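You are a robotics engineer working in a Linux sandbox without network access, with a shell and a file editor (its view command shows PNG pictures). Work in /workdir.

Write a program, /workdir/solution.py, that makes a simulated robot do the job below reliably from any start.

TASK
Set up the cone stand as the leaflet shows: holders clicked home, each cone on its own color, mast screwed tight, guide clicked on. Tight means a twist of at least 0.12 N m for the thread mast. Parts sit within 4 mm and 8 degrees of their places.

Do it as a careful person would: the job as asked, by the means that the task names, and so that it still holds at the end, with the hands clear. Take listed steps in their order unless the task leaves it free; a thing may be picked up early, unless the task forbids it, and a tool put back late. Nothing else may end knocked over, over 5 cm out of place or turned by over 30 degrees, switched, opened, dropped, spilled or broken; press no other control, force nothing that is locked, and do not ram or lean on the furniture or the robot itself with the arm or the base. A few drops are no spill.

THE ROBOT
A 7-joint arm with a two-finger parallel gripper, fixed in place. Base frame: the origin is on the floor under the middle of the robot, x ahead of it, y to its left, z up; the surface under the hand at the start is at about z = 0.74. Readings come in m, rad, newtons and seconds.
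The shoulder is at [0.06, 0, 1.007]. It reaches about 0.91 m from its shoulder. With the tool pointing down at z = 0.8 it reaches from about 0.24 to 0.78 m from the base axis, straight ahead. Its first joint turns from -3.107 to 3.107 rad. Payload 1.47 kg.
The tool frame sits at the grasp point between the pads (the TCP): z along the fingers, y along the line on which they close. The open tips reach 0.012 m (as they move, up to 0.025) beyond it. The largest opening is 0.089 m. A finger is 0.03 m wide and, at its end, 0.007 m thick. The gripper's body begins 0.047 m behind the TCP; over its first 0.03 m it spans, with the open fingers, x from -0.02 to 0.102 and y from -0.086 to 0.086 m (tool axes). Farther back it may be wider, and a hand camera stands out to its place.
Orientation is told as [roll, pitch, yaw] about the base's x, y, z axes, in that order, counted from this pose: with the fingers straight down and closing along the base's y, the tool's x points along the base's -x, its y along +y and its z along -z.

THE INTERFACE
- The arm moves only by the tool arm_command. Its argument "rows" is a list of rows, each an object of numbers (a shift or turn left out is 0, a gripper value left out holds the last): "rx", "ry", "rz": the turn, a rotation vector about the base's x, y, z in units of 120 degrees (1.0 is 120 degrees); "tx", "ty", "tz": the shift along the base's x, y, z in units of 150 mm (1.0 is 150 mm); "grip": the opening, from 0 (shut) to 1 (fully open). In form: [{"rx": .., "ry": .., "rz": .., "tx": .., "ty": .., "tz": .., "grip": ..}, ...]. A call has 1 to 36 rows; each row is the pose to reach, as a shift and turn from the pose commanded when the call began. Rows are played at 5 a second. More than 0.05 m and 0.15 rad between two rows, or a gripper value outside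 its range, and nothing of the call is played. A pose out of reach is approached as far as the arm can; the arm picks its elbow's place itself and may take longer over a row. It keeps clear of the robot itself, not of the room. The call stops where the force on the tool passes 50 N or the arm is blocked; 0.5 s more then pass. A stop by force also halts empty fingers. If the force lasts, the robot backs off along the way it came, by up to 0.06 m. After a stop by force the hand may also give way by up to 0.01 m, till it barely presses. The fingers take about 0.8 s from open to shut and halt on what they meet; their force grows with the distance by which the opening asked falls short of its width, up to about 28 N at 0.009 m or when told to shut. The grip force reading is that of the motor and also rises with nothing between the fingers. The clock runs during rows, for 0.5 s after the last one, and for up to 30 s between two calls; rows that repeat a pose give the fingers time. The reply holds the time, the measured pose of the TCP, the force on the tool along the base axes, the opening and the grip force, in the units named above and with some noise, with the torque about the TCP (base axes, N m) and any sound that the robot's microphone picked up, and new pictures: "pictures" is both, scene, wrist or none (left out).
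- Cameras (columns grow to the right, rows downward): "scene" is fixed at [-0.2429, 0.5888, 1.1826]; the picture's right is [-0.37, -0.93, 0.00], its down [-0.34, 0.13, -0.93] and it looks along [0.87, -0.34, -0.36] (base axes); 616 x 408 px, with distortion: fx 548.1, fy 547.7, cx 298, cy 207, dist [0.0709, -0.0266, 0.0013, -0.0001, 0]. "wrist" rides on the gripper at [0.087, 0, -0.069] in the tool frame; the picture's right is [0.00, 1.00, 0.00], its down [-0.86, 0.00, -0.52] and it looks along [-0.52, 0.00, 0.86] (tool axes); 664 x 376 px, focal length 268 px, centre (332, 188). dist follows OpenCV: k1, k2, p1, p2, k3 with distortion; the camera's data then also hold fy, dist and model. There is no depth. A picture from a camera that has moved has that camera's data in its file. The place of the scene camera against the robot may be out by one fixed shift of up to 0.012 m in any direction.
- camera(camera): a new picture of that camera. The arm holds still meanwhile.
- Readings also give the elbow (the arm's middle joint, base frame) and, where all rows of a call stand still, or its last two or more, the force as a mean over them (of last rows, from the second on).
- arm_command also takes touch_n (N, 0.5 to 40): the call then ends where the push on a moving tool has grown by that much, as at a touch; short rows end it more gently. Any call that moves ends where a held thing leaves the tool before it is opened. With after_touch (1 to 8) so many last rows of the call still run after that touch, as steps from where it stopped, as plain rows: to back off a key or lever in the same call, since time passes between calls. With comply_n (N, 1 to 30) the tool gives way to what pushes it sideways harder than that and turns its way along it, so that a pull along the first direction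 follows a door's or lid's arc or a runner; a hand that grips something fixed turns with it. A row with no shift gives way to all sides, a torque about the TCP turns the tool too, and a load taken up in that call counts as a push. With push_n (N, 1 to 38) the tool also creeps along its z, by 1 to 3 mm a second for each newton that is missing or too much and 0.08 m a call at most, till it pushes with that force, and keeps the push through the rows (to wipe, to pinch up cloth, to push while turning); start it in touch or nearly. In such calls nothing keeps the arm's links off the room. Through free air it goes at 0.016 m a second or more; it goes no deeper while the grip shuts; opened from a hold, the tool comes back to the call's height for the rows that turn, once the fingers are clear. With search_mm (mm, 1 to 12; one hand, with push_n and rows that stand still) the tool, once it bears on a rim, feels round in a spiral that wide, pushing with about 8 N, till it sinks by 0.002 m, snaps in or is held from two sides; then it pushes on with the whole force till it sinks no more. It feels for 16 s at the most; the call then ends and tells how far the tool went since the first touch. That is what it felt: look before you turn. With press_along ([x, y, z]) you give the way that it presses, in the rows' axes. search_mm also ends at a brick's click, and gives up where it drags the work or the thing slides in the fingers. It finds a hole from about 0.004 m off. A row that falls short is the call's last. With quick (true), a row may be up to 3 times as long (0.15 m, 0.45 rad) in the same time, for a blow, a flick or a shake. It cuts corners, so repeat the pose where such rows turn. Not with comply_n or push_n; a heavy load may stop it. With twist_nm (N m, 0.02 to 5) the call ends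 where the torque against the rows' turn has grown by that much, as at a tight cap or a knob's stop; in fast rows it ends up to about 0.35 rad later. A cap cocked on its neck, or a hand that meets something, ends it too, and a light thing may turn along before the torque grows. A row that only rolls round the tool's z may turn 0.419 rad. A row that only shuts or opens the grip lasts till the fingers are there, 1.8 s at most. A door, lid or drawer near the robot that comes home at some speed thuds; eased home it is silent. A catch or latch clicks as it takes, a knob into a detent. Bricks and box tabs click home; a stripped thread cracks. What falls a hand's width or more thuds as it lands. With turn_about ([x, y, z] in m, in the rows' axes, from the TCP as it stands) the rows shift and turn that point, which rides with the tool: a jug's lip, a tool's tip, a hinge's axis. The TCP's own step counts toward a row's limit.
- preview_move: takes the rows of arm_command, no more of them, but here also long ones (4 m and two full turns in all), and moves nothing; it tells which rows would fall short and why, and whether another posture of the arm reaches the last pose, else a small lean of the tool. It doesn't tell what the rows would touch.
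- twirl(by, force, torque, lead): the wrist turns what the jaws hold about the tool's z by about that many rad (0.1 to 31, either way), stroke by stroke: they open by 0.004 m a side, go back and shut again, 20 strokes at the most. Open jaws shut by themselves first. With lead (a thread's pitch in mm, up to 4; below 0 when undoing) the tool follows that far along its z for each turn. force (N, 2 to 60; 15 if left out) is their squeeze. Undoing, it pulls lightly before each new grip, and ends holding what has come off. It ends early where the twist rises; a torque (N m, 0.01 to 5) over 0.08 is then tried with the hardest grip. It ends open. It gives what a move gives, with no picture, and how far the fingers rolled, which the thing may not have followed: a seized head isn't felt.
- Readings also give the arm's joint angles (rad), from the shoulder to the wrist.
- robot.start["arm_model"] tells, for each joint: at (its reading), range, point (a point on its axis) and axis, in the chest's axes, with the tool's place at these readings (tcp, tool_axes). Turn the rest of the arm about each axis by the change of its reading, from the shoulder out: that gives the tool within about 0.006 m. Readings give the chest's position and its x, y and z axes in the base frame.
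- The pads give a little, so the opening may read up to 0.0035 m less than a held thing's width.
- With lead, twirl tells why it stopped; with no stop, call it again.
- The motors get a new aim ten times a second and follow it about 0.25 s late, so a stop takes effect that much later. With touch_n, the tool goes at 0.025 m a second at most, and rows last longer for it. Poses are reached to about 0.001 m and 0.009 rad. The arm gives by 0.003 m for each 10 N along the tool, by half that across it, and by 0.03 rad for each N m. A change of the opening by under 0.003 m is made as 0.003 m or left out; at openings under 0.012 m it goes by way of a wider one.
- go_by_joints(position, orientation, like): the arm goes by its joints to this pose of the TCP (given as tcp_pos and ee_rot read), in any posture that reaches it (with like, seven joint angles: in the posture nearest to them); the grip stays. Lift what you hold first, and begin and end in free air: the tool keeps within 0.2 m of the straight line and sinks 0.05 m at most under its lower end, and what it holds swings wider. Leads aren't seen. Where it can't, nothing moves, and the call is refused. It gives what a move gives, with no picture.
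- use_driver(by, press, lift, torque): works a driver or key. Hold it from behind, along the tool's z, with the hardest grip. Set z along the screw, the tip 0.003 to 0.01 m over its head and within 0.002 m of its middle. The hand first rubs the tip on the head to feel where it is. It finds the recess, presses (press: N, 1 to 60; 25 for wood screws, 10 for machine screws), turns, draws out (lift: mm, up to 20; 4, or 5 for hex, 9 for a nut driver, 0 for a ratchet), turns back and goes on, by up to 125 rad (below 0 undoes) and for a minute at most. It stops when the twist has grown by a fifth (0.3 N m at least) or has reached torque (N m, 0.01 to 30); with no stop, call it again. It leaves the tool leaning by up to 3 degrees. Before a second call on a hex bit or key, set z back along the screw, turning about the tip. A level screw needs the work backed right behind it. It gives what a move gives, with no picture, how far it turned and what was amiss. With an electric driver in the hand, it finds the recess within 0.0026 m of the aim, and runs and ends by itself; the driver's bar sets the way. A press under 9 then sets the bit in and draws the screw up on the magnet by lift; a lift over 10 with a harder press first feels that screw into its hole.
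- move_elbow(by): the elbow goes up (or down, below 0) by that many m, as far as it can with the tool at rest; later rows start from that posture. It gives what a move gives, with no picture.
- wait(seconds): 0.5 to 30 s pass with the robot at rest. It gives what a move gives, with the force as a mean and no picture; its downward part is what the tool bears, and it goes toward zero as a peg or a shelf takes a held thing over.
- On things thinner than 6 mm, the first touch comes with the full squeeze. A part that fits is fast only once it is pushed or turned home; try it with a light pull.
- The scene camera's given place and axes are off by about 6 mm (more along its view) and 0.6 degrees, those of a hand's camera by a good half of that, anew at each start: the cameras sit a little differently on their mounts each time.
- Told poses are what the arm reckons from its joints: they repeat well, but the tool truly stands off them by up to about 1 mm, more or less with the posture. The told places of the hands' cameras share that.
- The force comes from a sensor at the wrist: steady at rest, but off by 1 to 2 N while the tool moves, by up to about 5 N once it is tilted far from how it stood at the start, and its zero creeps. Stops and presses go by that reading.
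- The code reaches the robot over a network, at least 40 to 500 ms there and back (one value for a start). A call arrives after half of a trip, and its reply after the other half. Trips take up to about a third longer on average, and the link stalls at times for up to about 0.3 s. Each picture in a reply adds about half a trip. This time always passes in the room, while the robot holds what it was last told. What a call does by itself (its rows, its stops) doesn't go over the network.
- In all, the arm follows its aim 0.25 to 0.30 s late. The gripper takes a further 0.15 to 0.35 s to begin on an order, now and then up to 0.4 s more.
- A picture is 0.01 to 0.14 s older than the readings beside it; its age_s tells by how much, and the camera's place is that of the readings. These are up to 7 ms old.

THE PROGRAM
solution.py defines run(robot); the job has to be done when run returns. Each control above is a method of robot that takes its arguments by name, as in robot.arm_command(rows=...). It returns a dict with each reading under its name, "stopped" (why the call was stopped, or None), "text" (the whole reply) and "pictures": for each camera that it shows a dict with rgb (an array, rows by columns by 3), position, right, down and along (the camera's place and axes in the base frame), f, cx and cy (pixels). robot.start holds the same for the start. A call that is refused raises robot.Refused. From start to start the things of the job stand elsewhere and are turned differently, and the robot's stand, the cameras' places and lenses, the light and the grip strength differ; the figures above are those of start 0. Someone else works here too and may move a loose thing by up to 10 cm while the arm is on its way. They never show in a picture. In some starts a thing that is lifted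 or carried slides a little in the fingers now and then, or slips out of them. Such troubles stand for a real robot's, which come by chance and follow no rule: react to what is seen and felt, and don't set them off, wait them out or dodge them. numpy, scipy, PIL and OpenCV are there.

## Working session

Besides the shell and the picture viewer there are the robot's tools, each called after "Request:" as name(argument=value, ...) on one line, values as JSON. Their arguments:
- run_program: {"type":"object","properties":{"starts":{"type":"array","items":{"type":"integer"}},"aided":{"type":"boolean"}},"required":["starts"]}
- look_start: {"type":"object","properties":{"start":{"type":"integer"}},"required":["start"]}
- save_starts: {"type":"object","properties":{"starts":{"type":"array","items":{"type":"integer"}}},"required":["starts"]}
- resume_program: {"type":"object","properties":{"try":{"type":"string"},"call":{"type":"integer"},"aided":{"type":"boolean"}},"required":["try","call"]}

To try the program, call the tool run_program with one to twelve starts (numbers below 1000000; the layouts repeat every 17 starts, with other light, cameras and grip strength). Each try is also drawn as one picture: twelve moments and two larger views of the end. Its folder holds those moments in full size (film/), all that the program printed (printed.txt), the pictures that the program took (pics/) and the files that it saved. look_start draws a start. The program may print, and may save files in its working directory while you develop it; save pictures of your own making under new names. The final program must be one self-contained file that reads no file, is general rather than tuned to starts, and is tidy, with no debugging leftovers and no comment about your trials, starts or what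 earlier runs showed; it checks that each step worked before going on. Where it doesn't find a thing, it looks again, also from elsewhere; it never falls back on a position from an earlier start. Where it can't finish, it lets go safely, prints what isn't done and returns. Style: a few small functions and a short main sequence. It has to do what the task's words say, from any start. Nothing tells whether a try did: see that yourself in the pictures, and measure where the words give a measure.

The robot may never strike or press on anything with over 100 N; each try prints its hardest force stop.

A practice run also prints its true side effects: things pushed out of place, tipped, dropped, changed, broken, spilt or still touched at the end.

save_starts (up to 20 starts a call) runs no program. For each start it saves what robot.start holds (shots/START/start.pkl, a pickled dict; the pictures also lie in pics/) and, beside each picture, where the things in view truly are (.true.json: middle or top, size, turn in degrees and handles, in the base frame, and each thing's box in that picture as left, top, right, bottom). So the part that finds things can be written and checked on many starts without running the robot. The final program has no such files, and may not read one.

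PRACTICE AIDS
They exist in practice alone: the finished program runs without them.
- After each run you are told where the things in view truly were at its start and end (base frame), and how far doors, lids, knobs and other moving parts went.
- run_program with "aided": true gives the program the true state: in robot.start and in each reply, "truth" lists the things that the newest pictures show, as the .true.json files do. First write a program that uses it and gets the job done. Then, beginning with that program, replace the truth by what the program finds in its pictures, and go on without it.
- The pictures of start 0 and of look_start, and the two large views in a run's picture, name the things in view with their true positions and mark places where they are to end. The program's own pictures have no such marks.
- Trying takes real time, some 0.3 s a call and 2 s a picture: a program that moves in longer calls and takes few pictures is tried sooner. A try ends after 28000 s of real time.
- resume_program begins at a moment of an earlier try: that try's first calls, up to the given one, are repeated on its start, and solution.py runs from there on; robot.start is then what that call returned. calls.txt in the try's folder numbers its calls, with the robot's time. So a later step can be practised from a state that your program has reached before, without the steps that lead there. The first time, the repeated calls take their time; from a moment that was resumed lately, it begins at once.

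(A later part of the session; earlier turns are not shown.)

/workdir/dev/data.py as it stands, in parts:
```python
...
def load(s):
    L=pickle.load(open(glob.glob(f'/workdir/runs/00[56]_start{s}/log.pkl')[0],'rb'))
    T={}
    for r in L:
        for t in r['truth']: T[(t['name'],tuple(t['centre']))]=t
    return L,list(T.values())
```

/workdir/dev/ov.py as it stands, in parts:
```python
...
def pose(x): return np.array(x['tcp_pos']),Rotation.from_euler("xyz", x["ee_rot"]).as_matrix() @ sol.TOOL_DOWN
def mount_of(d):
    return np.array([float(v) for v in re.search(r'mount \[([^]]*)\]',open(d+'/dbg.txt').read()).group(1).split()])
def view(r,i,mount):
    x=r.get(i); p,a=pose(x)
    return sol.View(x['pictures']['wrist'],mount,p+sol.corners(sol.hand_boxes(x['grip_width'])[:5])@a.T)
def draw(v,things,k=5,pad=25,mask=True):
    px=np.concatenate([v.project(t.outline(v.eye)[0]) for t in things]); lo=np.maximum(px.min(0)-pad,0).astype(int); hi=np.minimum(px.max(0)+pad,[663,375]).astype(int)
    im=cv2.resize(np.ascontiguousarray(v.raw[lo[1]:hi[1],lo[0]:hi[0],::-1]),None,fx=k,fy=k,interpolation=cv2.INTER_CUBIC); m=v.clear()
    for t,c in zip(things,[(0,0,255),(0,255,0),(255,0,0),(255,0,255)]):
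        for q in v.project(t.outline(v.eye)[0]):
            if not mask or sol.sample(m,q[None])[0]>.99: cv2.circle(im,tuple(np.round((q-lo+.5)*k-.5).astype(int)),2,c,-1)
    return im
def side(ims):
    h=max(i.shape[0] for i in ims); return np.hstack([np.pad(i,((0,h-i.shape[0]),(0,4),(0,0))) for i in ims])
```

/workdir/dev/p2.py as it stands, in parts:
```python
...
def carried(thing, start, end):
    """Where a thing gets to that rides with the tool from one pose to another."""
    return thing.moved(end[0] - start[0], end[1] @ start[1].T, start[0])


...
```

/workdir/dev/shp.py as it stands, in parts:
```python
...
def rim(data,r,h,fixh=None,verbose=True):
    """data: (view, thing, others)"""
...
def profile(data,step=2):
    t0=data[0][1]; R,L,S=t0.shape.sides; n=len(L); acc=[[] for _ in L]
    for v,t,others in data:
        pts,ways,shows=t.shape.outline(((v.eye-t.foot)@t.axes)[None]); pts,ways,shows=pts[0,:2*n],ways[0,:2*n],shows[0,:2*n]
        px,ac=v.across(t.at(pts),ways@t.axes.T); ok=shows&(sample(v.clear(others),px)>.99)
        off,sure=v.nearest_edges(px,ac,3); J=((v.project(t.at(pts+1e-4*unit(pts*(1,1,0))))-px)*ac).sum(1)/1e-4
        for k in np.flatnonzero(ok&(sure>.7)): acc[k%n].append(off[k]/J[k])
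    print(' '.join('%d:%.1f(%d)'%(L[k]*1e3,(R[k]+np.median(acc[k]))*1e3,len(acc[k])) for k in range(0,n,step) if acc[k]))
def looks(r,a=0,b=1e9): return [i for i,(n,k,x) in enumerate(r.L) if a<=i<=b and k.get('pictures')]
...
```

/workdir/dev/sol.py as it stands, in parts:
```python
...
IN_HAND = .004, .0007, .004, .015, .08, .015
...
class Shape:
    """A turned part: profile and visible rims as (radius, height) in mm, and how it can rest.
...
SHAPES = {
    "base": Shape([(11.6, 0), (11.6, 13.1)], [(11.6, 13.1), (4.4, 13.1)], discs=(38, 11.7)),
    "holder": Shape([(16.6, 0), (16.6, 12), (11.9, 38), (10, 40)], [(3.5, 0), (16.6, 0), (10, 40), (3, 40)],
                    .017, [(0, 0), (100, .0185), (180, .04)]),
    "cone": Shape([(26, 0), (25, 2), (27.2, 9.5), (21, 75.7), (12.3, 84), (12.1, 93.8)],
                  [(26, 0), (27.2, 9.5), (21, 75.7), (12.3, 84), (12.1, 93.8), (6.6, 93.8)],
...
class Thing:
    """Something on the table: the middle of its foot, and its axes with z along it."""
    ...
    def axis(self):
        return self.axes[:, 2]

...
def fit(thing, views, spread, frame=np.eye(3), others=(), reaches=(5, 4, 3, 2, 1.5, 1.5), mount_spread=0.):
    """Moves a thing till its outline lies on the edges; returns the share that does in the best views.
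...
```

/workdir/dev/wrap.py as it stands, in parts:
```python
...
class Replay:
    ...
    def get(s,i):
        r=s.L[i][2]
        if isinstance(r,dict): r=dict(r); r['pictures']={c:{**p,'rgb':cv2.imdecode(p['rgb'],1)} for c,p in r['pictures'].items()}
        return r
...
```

View /tmp/a.png

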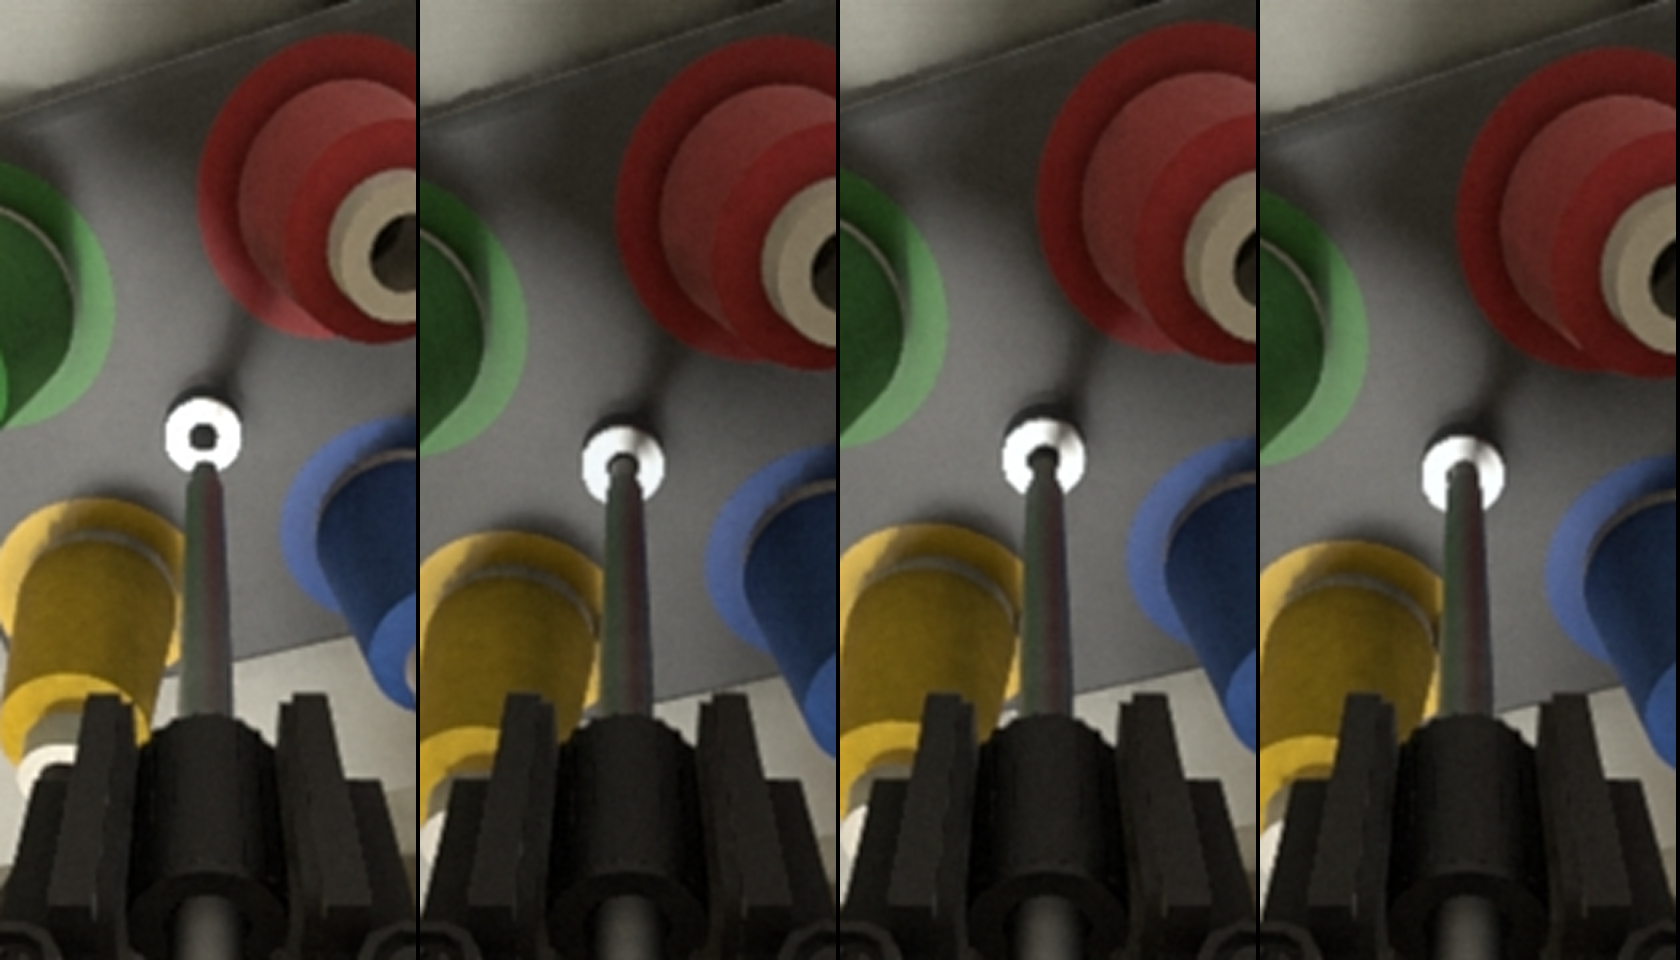

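```bash
cd /workdir/dev; ls /workdir/runs/027_start2 /workdir/shots/2 /workdir/shots/2/pics 2>/dev/null | head -40; python3 - <<'E'
import json,glob
f=glob.glob('/workdir/shots/2/**/*scene*.true.json',recursive=True)[0]
for t in json.load(open(f)) if isinstance(json.load(open(f)),list) else json.load(open(f))['things']: print(t)
E
cat /workdir/runs/027_start2/printed.txt | tail -5
```

```text
/workdir/runs/027_start2:
calls.txt
dbg.txt
film
film.png
log.pkl
pics
printed.txt
solution.py

/workdir/shots/2:
pics
start.pkl

/workdir/shots/2/pics:
000_scene.json
000_scene.png
000_scene.true.json
000_wrist.json
000_wrist.png
000_wrist.true.json
{'name': 'cone stand base', 'centre': [0.424, 0.269, 0.765], 'size': [0.19, 0.19, 0.051], 'yaw': -45.0, 'tilt': 0, 'foot_top_z': [0.74, 0.791], 'box': [245, 203, 378, 274]}
{'name': 'yellow serger cone', 'centre': [0.505, 0.086, 0.787], 'size': [0.055, 0.055, 0.094], 'yaw': 84.0, 'tilt': 0, 'foot_top_z': [0.74, 0.834], 'box': [292, 245, 329, 314]}
{'name': 'green serger cone', 'centre': [0.626, -0.04, 0.787], 'size': [0.055, 0.055, 0.094], 'yaw': -82.0, 'tilt': 0, 'foot_top_z': [0.74, 0.834], 'box': [341, 309, 387, 396]}
{'name': 'red serger cone', 'centre': [0.158, 0.418, 0.787], 'size': [0.055, 0.055, 0.094], 'yaw': -164.0, 'tilt': 0, 'foot_top_z': [0.74, 0.834], 'box': [212, 152, 236, 198]}
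{'name': 'blue serger cone', 'centre': [0.383, 0.471, 0.787], 'size': [0.055, 0.055, 0.094], 'yaw': -128.0, 'tilt': 0, 'foot_top_z': [0.74, 0.834], 'box': [314, 158, 339, 205]}
{'name': 'thread mast', 'centre': [0.588, 0.185, 0.835], 'size': [0.022, 0.022, 0.179], 'yaw': -102.0, 'tilt': 0, 'foot_top_z': [0.746, 0.925], 'box': [380, 175, 397, 264]}
{'name': 'thread guide', 'centre': [0.644, 0.302, 0.754], 'size': [0.097, 0.097, 0.029], 'yaw': 138.0, 'tilt': 0, 'foot_top_z': [0.739, 0.768], 'box': [403, 242, 461, 271]}
{'name': 'cone holder', 'centre': [0.224, 0.337, 0.755], 'size': [0.033, 0.033, 0.04], 'yaw': -115.0, 'tilt': 100, 'foot_top_z': [0.735, 0.775], 'box': [221, 194, 244, 214]}
{'name': 'cone holder', 'centre': [0.397, 0.095, 0.755], 'size': [0.033, 0.033, 0.04], 'yaw': 102.0, 'tilt': 100, 'foot_top_z': [0.735, 0.775], 'box': [236, 266, 260, 292]}
{'name': 'cone holder', 'centre': [0.242, 0.214, 0.755], 'size': [0.033, 0.033, 0.04], 'yaw': -111.0, 'tilt': 100, 'foot_top_z': [0.735, 0.775], 'box': [195, 218, 222, 240]}
{'name': 'cone holder', 'centre': [0.767, 0.079, 0.755], 'size': [0.033, 0.033, 0.04], 'yaw': 104.0, 'tilt': 100, 'foot_top_z': [0.735, 0.775], 'box': [485, 329, 514, 364]}
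{'name': 'mast block', 'centre': [0.588, 0.185, 0.76], 'size': [0.06, 0.06, 0.04], 'yaw': -12.0, 'tilt': 0, 'foot_top_z': [0.74, 0.78], 'box': [357, 250, 410, 298]}
{'name': 'thumb nut', 'centre': [0.665, -0.099, 0.747], 'size': [0.03, 0.03, 0.015], 'yaw': -135.0, 'tilt': 0, 'foot_top_z': [0.74, 0.755], 'box': [368, 404, 397, 420]}
{'name': 'satin ribbon roll', 'centre': [0.735, -0.028, 0.752], 'size': [0.056, 0.056, 0.025], 'yaw': -135.0, 'tilt': 0, 'foot_top_z': [0.74, 0.765], 'box': [433, 367, 487, 420]}
[432] The cone stand is set up.
```

```bash
cd /workdir/dev; cat > t3.py <<'E'
from shp import *
d='/workdir/runs/027_start2'; r=Replay(d); m=mount_of(d); print(m)
g=pose(r.get(318)); print(g[0])
t0=Thing('mast',np.r_[g[0][:2],.7458+.0008])
data=[]
for i in looks(r,320,364):
    v=view(r,i,m); t=carried(t0,g,pose(r.get(i)))
    q=fit(t,[v],[.0003,.0007,.00001,.01,.00001,0],frame=pose(r.get(i))[1])
    data.append((v,t,[]))
profile(data,1)
for rr,h in [(10.9,121.6),(10.9,149),(4.7,149)]: rim(data,rr/1e3,h/1e3)
print('first'); 
ims=[draw(v,[t],k=6,pad=12) for v,t,_ in data[:2]]
v=view(r,315,m); t=Thing('mast',np.array([.5891,.1835,.7466])); fit(t,[v],[.002,.002,0,.003,.003,0]); ims.append(draw(v,[t],k=6,pad=12))
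v=view(r,367,m); t=Thing('mast',np.array([.4221,.2668,.7633])); fit(t,[v],[.002,.002,0,.003,.003,0]); ims.append(draw(v,[t],k=6,pad=12))
cv2.imwrite('/tmp/a.png',side(ims)); print(side(ims).shape)
E
python3 t3.py
```

```text
[-0.0009  0.0002 -0.009   0.0001 -0.0006  0.0006]
[0.5894 0.1841 0.8918]
2:3.9(27) 5:4.0(32) 8:4.1(36) 14:4.1(36) 17:4.0(36) 20:4.2(36) 23:4.2(36) 26:4.3(36) 28:4.1(36) 32:4.2(36) 35:4.3(36) 38:4.5(35) 41:4.6(36) 44:4.6(36) 47:4.6(36) 50:4.6(36) 53:4.5(36) 56:4.5(36) 59:4.4(36) 62:4.5(36) 65:4.5(36) 68:4.4(36) 71:4.4(36) 74:4.5(36) 77:4.6(36) 80:4.6(36) 83:4.7(36) 86:4.7(36) 89:4.6(36) 92:4.5(36) 95:4.6(36) 98:4.7(36) 101:4.7(36) 104:4.7(36) 107:4.6(36) 110:6.2(1) 113:4.7(35) 152:4.1(35) 155:4.8(35) 158:5.0(35) 161:4.9(36) 164:5.2(33) 167:2.5(29)
rim r 10.41 h 120.75  sd [0.06 0.09] n 482 w 0.68 rms 0.39
rim r 10.58 h 149.67  sd [0.02 0.02] n 560 w 0.35 rms 0.61
rim r 5.12 h 148.96  sd [0.02 0.03] n 918 w 0.22 rms 0.85
first
(1476, 1630, 3)
```

View /tmp/a.png

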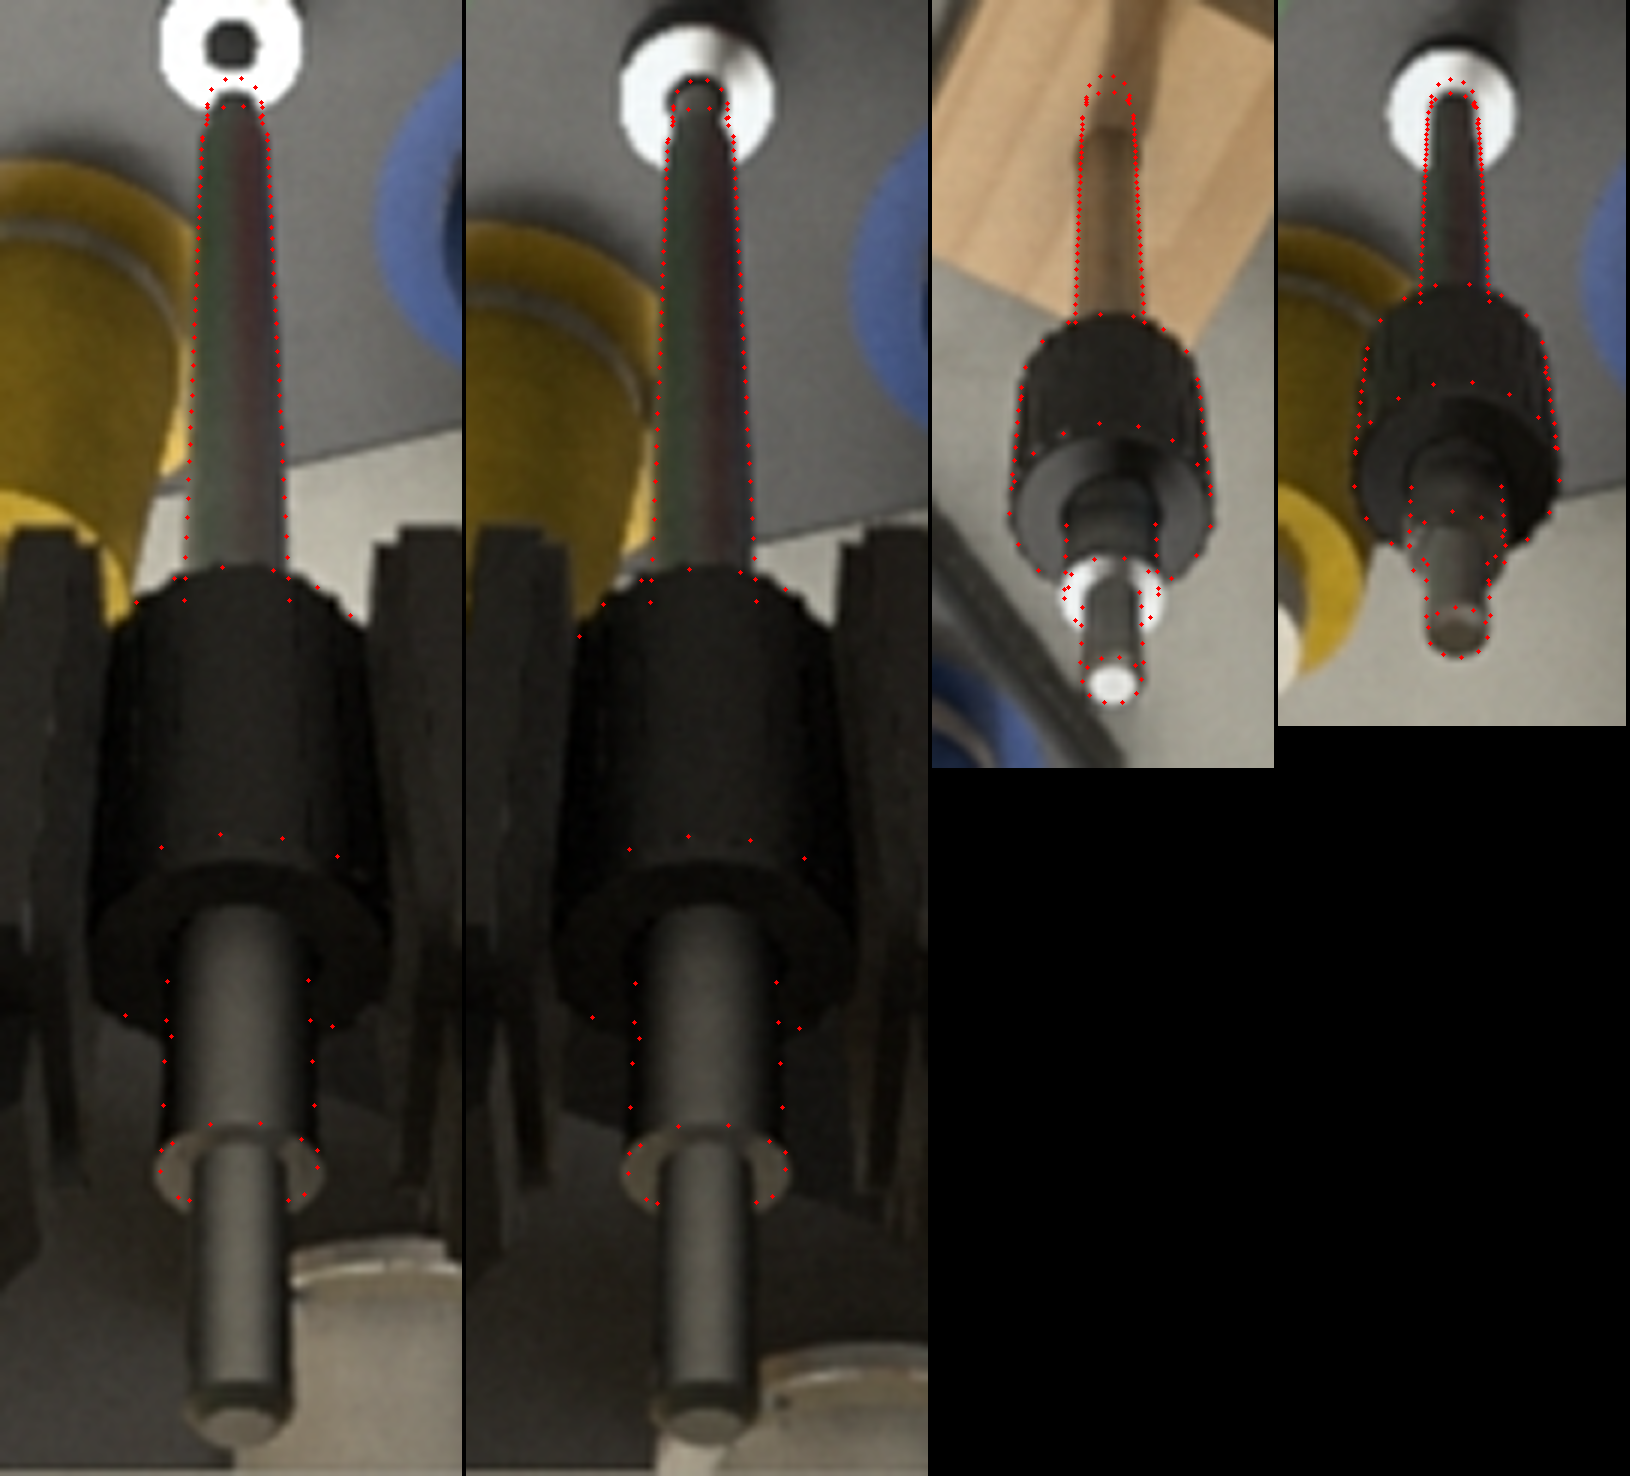

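```bash
cd /workdir/dev; cat > t3.py <<'E'
from shp import *
d='/workdir/runs/027_start2'; r=Replay(d); m=mount_of(d)
g=pose(r.get(318))
SHAPES['mast']=Shape([(3.3,0),(4, 2), (4, 12), (5, 12), (5, 121), (10.5, 121), (10.5, 151), (5, 151), (5, 165),(2.9, 165), (2.9, 177.6),(2,178.6)],
  [(10.5, 121), (10.5, 151), (5, 165), (2.9, 177.6)],.135, [(0, .005), (87, .0045)])
t0=Thing('mast',np.r_[g[0][:2],.7458+.0004])
data=[]
for i in looks(r,320,364):
    v=view(r,i,m); t=carried(t0,g,pose(r.get(i)))
    f0=t.foot.copy(); a=pose(r.get(i))[1]
    q=fit(t,[v],[.002,.0007,.002,.01,.02,0],frame=a); print(i,round(q,2),((t.foot-f0)@a*1e3).round(1),(t.axis@a).round(3))
    data.append((v,t,[]))
profile(data,1)
for rr,h in [(10.5,121),(10.5,151),(5,165),(2.9,177.6)]: rim(data,rr/1e3,h/1e3)
ims=[draw(v,[t],k=6,pad=12) for v,t,_ in data[:2]]
st=[]
for i,f in (315,[.5891,.1835,.7462]),(367,[.4221,.2668,.7629]),(371,[.4221,.2668,.7629]):
    v=view(r,i,m); t=Thing('mast',np.array(f)); q=fit(t,[v],[.002,.002,.002,.01,.01,0]); print(i,q,t.foot,t.axis); st.append((v,t,[]))
    ims.append(draw(v,[t],k=6,pad=12))
profile(st,1)
for rr,h in [(10.5,121),(10.5,151),(5,165),(2.9,177.6),(2,178.6)]: rim(st,rr/1e3,h/1e3)
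cv2.imwrite('/tmp/a.png',side(ims)); print(side(ims).shape)
E
python3 t3.py
```

```text
322 0.87 [-2.3  0.1 -0.9] [ 0.014 -0.003 -1.   ]
324 0.82 [-3.   0.1 -0.7] [ 0.02  -0.003 -1.   ]
326 0.85 [-2.2  0.1 -0.8] [ 0.015 -0.002 -1.   ]
328 0.82 [-2.   0.4 -0.8] [ 0.012 -0.003 -1.   ]
331 0.79 [-4.  -0.5 -0.6] [ 0.026  0.001 -1.   ]
333 0.81 [-3.5 -0.  -0.5] [ 0.019 -0.    -1.   ]
335 0.84 [-2.7 -0.3 -0.2] [ 0.016  0.001 -1.   ]
337 0.85 [-3.  -0.4 -0.3] [ 0.021  0.    -1.   ]
341 0.86 [-3.7 -0.4 -0.1] [ 0.026  0.    -1.   ]
343 0.79 [-3.5 -0.2  0.2] [ 0.021  0.001 -1.   ]
345 0.81 [-4.   0.3  0.5] [ 0.022 -0.001 -1.   ]
348 0.79 [-4.9 -0.4  0.4] [ 0.029  0.001 -1.   ]
350 0.8 [-4.7 -0.3  0.6] [ 0.03   0.001 -1.   ]
352 0.85 [-4.4 -0.4  0.6] [ 0.025  0.002 -1.   ]
354 0.8 [-4.7  0.   0.3] [ 0.03  0.   -1.  ]
358 0.8 [-4.8  0.1  0.7] [ 0.029 -0.001 -1.   ]
360 0.8 [-5.  -0.2  0.6] [ 0.029  0.    -1.   ]
363 0.71 [-4.6 -0.2  1.3] [ 0.026 -0.001 -1.   ]
2:4.1(36) 5:4.2(36) 14:4.3(36) 17:4.3(36) 20:4.3(36) 23:4.2(36) 26:4.1(36) 28:4.4(36) 32:4.7(36) 35:4.7(35) 38:4.7(36) 41:4.7(36) 44:4.7(36) 47:4.6(36) 50:4.6(36) 53:4.5(36) 56:4.6(36) 59:4.6(35) 62:4.6(36) 65:4.6(36) 68:4.5(36) 71:4.6(36) 74:4.7(36) 77:4.8(36) 80:4.8(36) 83:4.8(36) 86:4.7(36) 89:4.7(36) 92:4.6(36) 95:4.7(36) 98:4.7(36) 101:4.7(36) 104:4.7(36) 107:4.6(34) 110:6.5(2) 113:4.9(35) 152:5.5(33) 155:5.2(29) 158:5.0(35) 161:5.0(36) 164:5.1(29) 167:2.9(36) 170:2.3(3)
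rim r 10.61 h 120.85  sd [0.06 0.1 ] n 474 w 0.69 rms 0.38
rim r 10.19 h 150.44  sd [0.02 0.02] n 574 w 0.56 rms 0.40
rim r 5.11 h 165.36  sd [0.01 0.01] n 1111 w 0.67 rms 0.33Traceback (most recent call last):
  File "/workdir/dev/t3.py", line 14, in <module>
    for rr,h in [(10.5,121),(10.5,151),(5,165),(2.9,177.6)]: rim(data,rr/1e3,h/1e3)
                                                             ~~~^^^^^^^^^^^^^^^^^^^
  File "/workdir/dev/shp.py", line 16, in rim
    A,b,W=map(np.concatenate,(A,b,W)); N=A.T@(A*W[:,None])+np.diag([1e3,1e14 if fixh else 1e3]); d=np.linalg.solve(N,A.T@(W*b)); r+=d[0];h+=d[1]
    ^^^^^
ValueError: need at least one array to concatenate
```

View /tmp/a.png

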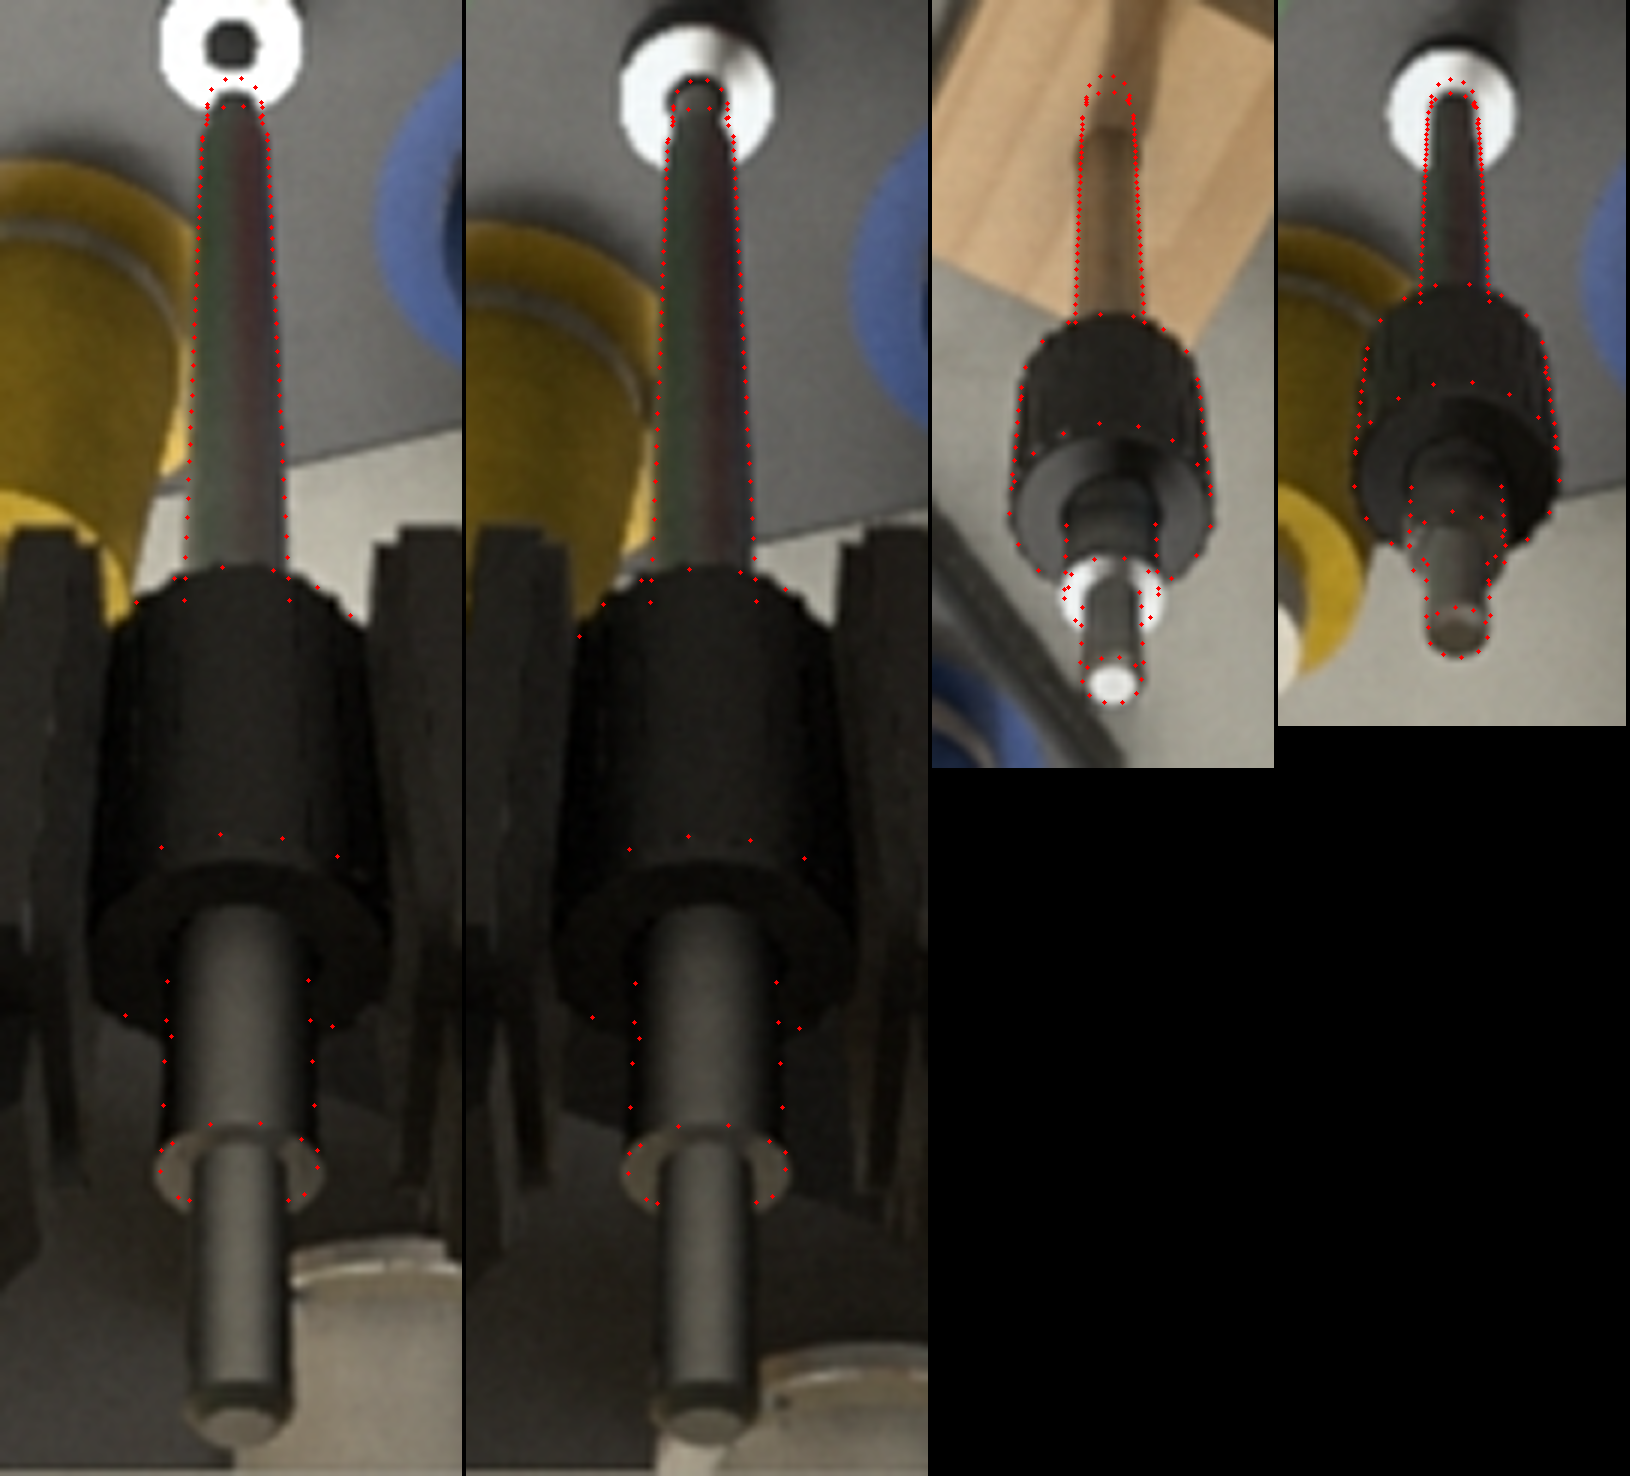

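```bash
cd /workdir/dev; cat > t3.py <<'E'
from shp import *
d='/workdir/runs/027_start2'; r=Replay(d); m=mount_of(d)
g=pose(r.get(318))
SHAPES['mast']=Shape([(2.5,0),(3,1),(3,7),(3.8, 8), (3.8, 12.6), (4.6, 12.6), (4.8, 121), (10.5, 121), (10.3, 150.6), (5, 150.6), (5, 165.3),(2.9, 165.3), (2.9, 177.6),(2,178.6)],
  [(2.5,0),(10.5, 121), (10.3, 150.6), (5, 165.3), (2.9, 177.6)],.135, [(0, .005), (87, .0045)])
t0=Thing('mast',np.r_[g[0][:2],.7458+.0004])
data=[]
for i in looks(r,320,364):
    v=view(r,i,m); t=carried(t0,g,pose(r.get(i)))
    f0=t.foot.copy(); a=pose(r.get(i))[1]
    q=fit(t,[v],[.002,.0007,.002,.01,.02,0],frame=a); print(i,round(q,2),((t.foot-f0)@a*1e3).round(1),(t.axis@a).round(3), 'foot',t.foot)
    data.append((v,t,[]))
for rr,h in [(10.5,121),(10.5,151),(5,165)]: rim(data,rr/1e3,h/1e3)
ims=[draw(v,[t],k=6,pad=12) for v,t,_ in data[:2]]
st=[]
for i,f in (315,[.5891,.1835,.7462]),(367,[.4221,.2668,.7629]),(371,[.4221,.2668,.7629]):
    v=view(r,i,m); t=Thing('mast',np.array(f)); q=fit(t,[v],[.002,.002,.002,.01,.01,0]); print(i,q,t.foot,t.axis); st.append((v,t,[]))
    ims.append(draw(v,[t],k=6,pad=12))
profile(st,1)
for rr,h in [(10.5,121),(10.5,151),(5,165),(2.9,177.6),(2,178.6)]: rim(st,rr/1e3,h/1e3)
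cv2.imwrite('/tmp/a.png',side(ims)); print(side(ims).shape)
E
python3 t3.py
```

```text
322 0.9 [-0.5  0.1 -0.5] [ 0.    -0.003 -1.   ] foot [0.4233 0.2666 0.796 ]
324 0.88 [ 1.9  0.2 -0.2] [-0.016 -0.003 -1.   ] foot [0.4262 0.268  0.7745]
326 0.87 [ 0.1  0.1 -0.2] [-0.004 -0.002 -1.   ] foot [0.4225 0.2662 0.7743]
328 0.88 [-0.3  0.5 -0.5] [-0.002 -0.003 -1.   ] foot [0.4263 0.2681 0.773 ]
331 0.83 [-0.2 -0.4  0.2] [-0.003  0.001 -1.   ] foot [0.4239 0.2692 0.7731]
333 0.89 [-2.5  0.1 -0.7] [ 0.013 -0.001 -1.   ] foot [0.4265 0.2689 0.773 ]
335 0.87 [-1.2 -0.2 -0. ] [ 0.005  0.    -1.   ] foot [0.4255 0.2684 0.7734]
337 0.88 [-2.2 -0.3 -0. ] [ 0.014 -0.    -1.   ] foot [0.4262 0.2686 0.7727]
341 0.83 [-1.7 -0.3  0.5] [ 0.01 -0.   -1.  ] foot [0.4253 0.2684 0.7727]
343 0.85 [-2.  -0.   0.1] [ 0.012  0.    -1.   ] foot [0.428  0.269  0.7725]
345 0.87 [-3.3  0.2  0. ] [ 0.02 -0.   -1.  ] foot [0.4253 0.2687 0.7732]
348 0.81 [-3.8 -0.3  0.6] [ 0.021  0.001 -1.   ] foot [0.4249 0.2682 0.7725]
350 0.78 [-1.7 -0.2  1.1] [ 0.006  0.001 -1.   ] foot [0.4251 0.2684 0.773 ]
352 0.82 [-3.1 -0.3  0.4] [ 0.018  0.001 -1.   ] foot [0.4269 0.2688 0.7728]
354 0.82 [-3.  -0.1  0.7] [ 0.016  0.001 -1.   ] foot [0.4246 0.2686 0.7733]
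358 0.81 [-1.6  0.1  1.1] [ 0.006 -0.002 -1.   ] foot [0.4304 0.2723 0.7716]
360 0.82 [-4.  -0.2  0.4] [ 0.024  0.    -1.   ] foot [0.4258 0.2689 0.7729]
363 0.68 [1.2 0.  1.9] [-0.02  -0.003 -1.   ] foot [0.4303 0.2724 0.7715]
rim r 10.58 h 121.24  sd [0.05 0.09] n 476 w 0.71 rms 0.37
rim r 10.30 h 150.51  sd [0.02 0.02] n 567 w 0.56 rms 0.39
rim r 5.14 h 165.31  sd [0.01 0.01] n 1114 w 0.68 rms 0.32
315 0.831356945959745 [0.5898 0.1838 0.7485] [0.0018 0.0011 1.    ]
367 0.8020311934699229 [0.4221 0.2666 0.7639] [0.0037 0.0015 1.    ]
371 0.870906683247021 [0.4224 0.2671 0.7649] [0.0037 0.0028 1.    ]
2:4.1(5) 14:4.2(6) 17:4.1(6) 20:4.2(6) 23:4.2(6) 26:4.6(6) 28:4.6(6) 32:4.5(6) 35:4.2(6) 38:4.0(6) 41:3.9(6) 44:4.3(6) 47:4.5(6) 50:4.6(6) 53:4.7(6) 56:4.7(6) 59:4.7(6) 62:4.7(6) 65:4.7(6) 68:4.7(6) 71:4.7(6) 74:4.7(6) 77:4.6(6) 80:4.5(6) 83:4.5(6) 86:4.5(6) 89:4.5(6) 92:4.6(6) 95:4.7(6) 98:4.7(2) 101:4.0(2) 122:11.0(6) 125:11.0(6) 128:11.1(6) 131:11.1(6) 134:11.0(6) 137:11.0(6) 140:11.0(6) 143:11.0(6) 146:11.0(6) 149:11.1(6) 152:5.5(6) 155:5.2(5) 158:5.3(6) 161:5.2(2) 164:3.8(5) 167:2.7(6) 170:2.7(5) 173:2.8(6) 176:3.0(6)
rim r 11.25 h 123.32  sd [0.05 0.19] n 140 w 0.70 rms 0.37
rim r 10.40 h 150.68  sd [0.03 0.09] n 202 w 0.47 rms 0.52
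rim r 4.89 h 164.32  sd [0.03 0.09] n 188 w 0.51 rms 0.40
rim r 2.74 h 178.12  sd [0.03 0.06] n 216 w 0.59 rms 0.48
rim r 2.11 h 179.09  sd [0.03 0.05] n 216 w 0.64 rms 0.43
(1476, 1922, 3)
```

View /tmp/a.png

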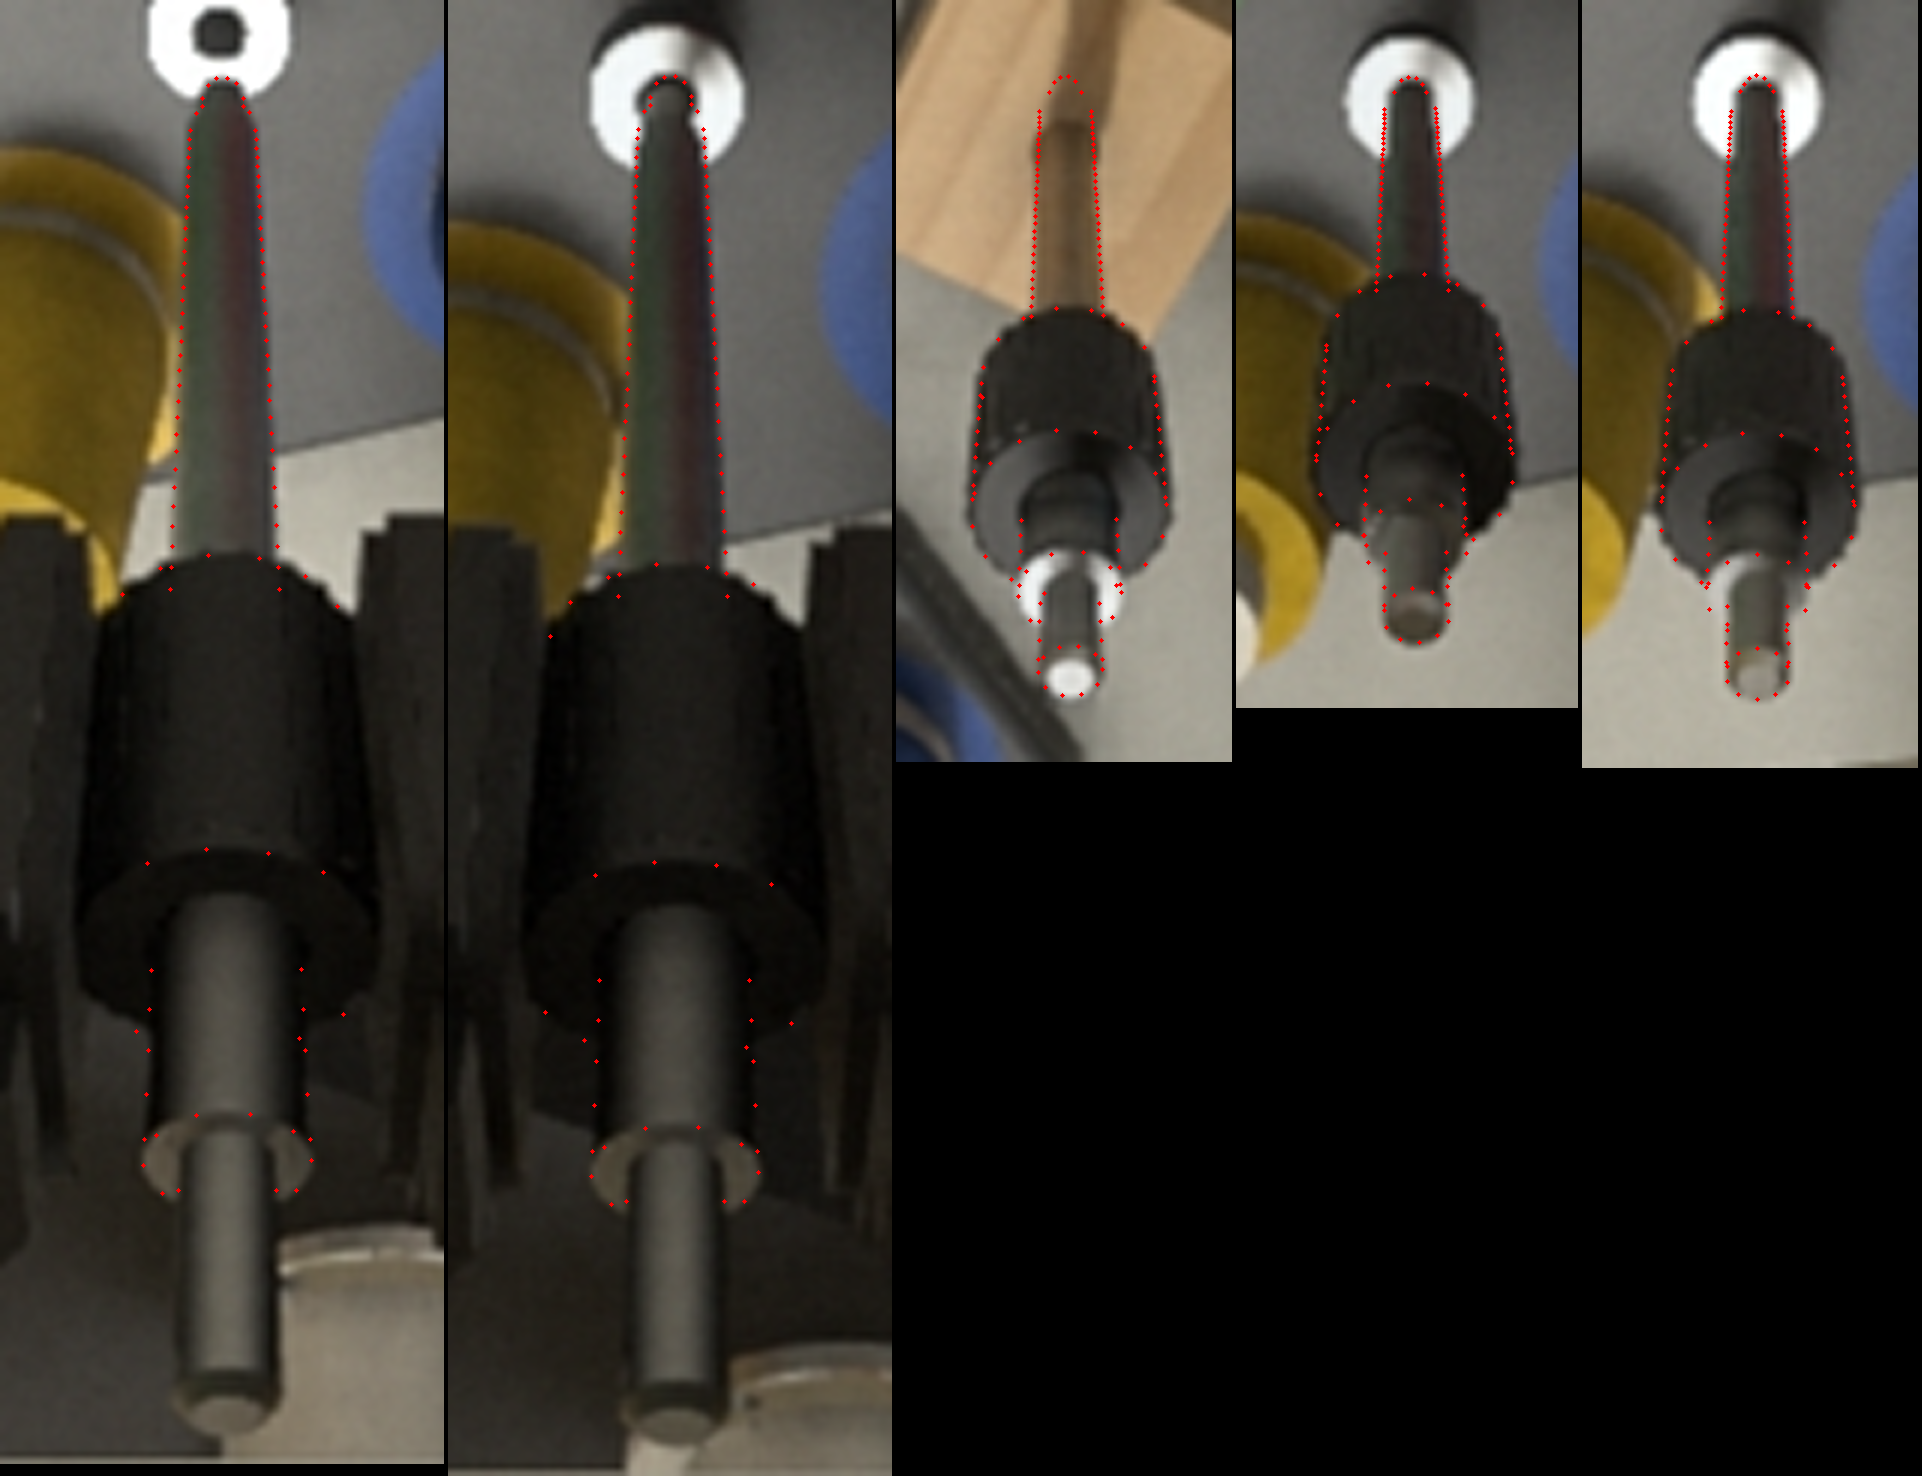

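```bash
cd /workdir/dev; cat > t4.py <<'E'
from shp import *
d='/workdir/runs/027_start2'; r=Replay(d); m=mount_of(d)
g=pose(r.get(385))
t0=Thing('guide',np.r_[g[0][:2],.7398])
data=[]
for i in looks(r,387,411):
    v=view(r,i,m); t=carried(t0,g,pose(r.get(i)))
    f0=t.foot.copy(); a=pose(r.get(i))[1]
    q=fit(t,[v],IN_HAND,frame=a); print(i,round(q,2),((t.foot-f0)@a*1e3).round(1),(t.axis@a).round(3), 'foot',t.foot)
    data.append((v,t,[]))
ims=[draw(v,[t],k=4,pad=22) for v,t,_ in data[1:2]]
for i,f in (382,[.6436,.3009,.7398]),(416,[.4221,.2668,.9225]):
    v=view(r,i,m); t=Thing('guide',np.array(f)); q=fit(t,[v],[.002,.002,.002,.01,.01,0]); print(i,q,t.foot,t.axis)
    ims.append(draw(v,[t],k=4,pad=12))
cv2.imwrite('/tmp/a.png',ims[0]); cv2.imwrite('/tmp/b.png',side(ims[1:]))
E
python3 t4.py
```

```text
389 0.82 [-0.4  0.2  1.1] [ 0.032  0.007 -0.999] foot [0.4226 0.2666 0.9604]
391 0.78 [ 0.1  0.1 -0. ] [ 0.022  0.01  -1.   ] foot [0.4222 0.2669 0.9415]
393 0.8 [-0.5 -0.2  0.8] [ 0.028  0.016 -0.999] foot [0.4213 0.2669 0.9416]
396 0.76 [-0.5 -0.   0.6] [ 0.034  0.013 -0.999] foot [0.4209 0.2665 0.9414]
399 0.76 [-0.6  0.   0.6] [ 0.035  0.015 -0.999] foot [0.421  0.2666 0.9405]
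402 0.77 [-0.6  0.3  0.7] [ 0.038  0.015 -0.999] foot [0.4229 0.2675 0.9409]
405 0.73 [0.  0.5 0.6] [ 0.003  0.021 -1.   ] foot [0.4222 0.2682 0.9412]
408 0.75 [-0.8  0.3  0.8] [ 0.041  0.012 -0.999] foot [0.4208 0.2675 0.9413]
410 0.77 [-0.4  0.2  0.6] [ 0.037  0.015 -0.999] foot [0.4221 0.2673 0.9426]
382 0.836078799217059 [0.6434 0.3009 0.7395] [ 0.     -0.0032  1.    ]
416 0.8126029414946917 [0.4211 0.2658 0.9207] [0.0145 0.0102 0.9998]
```

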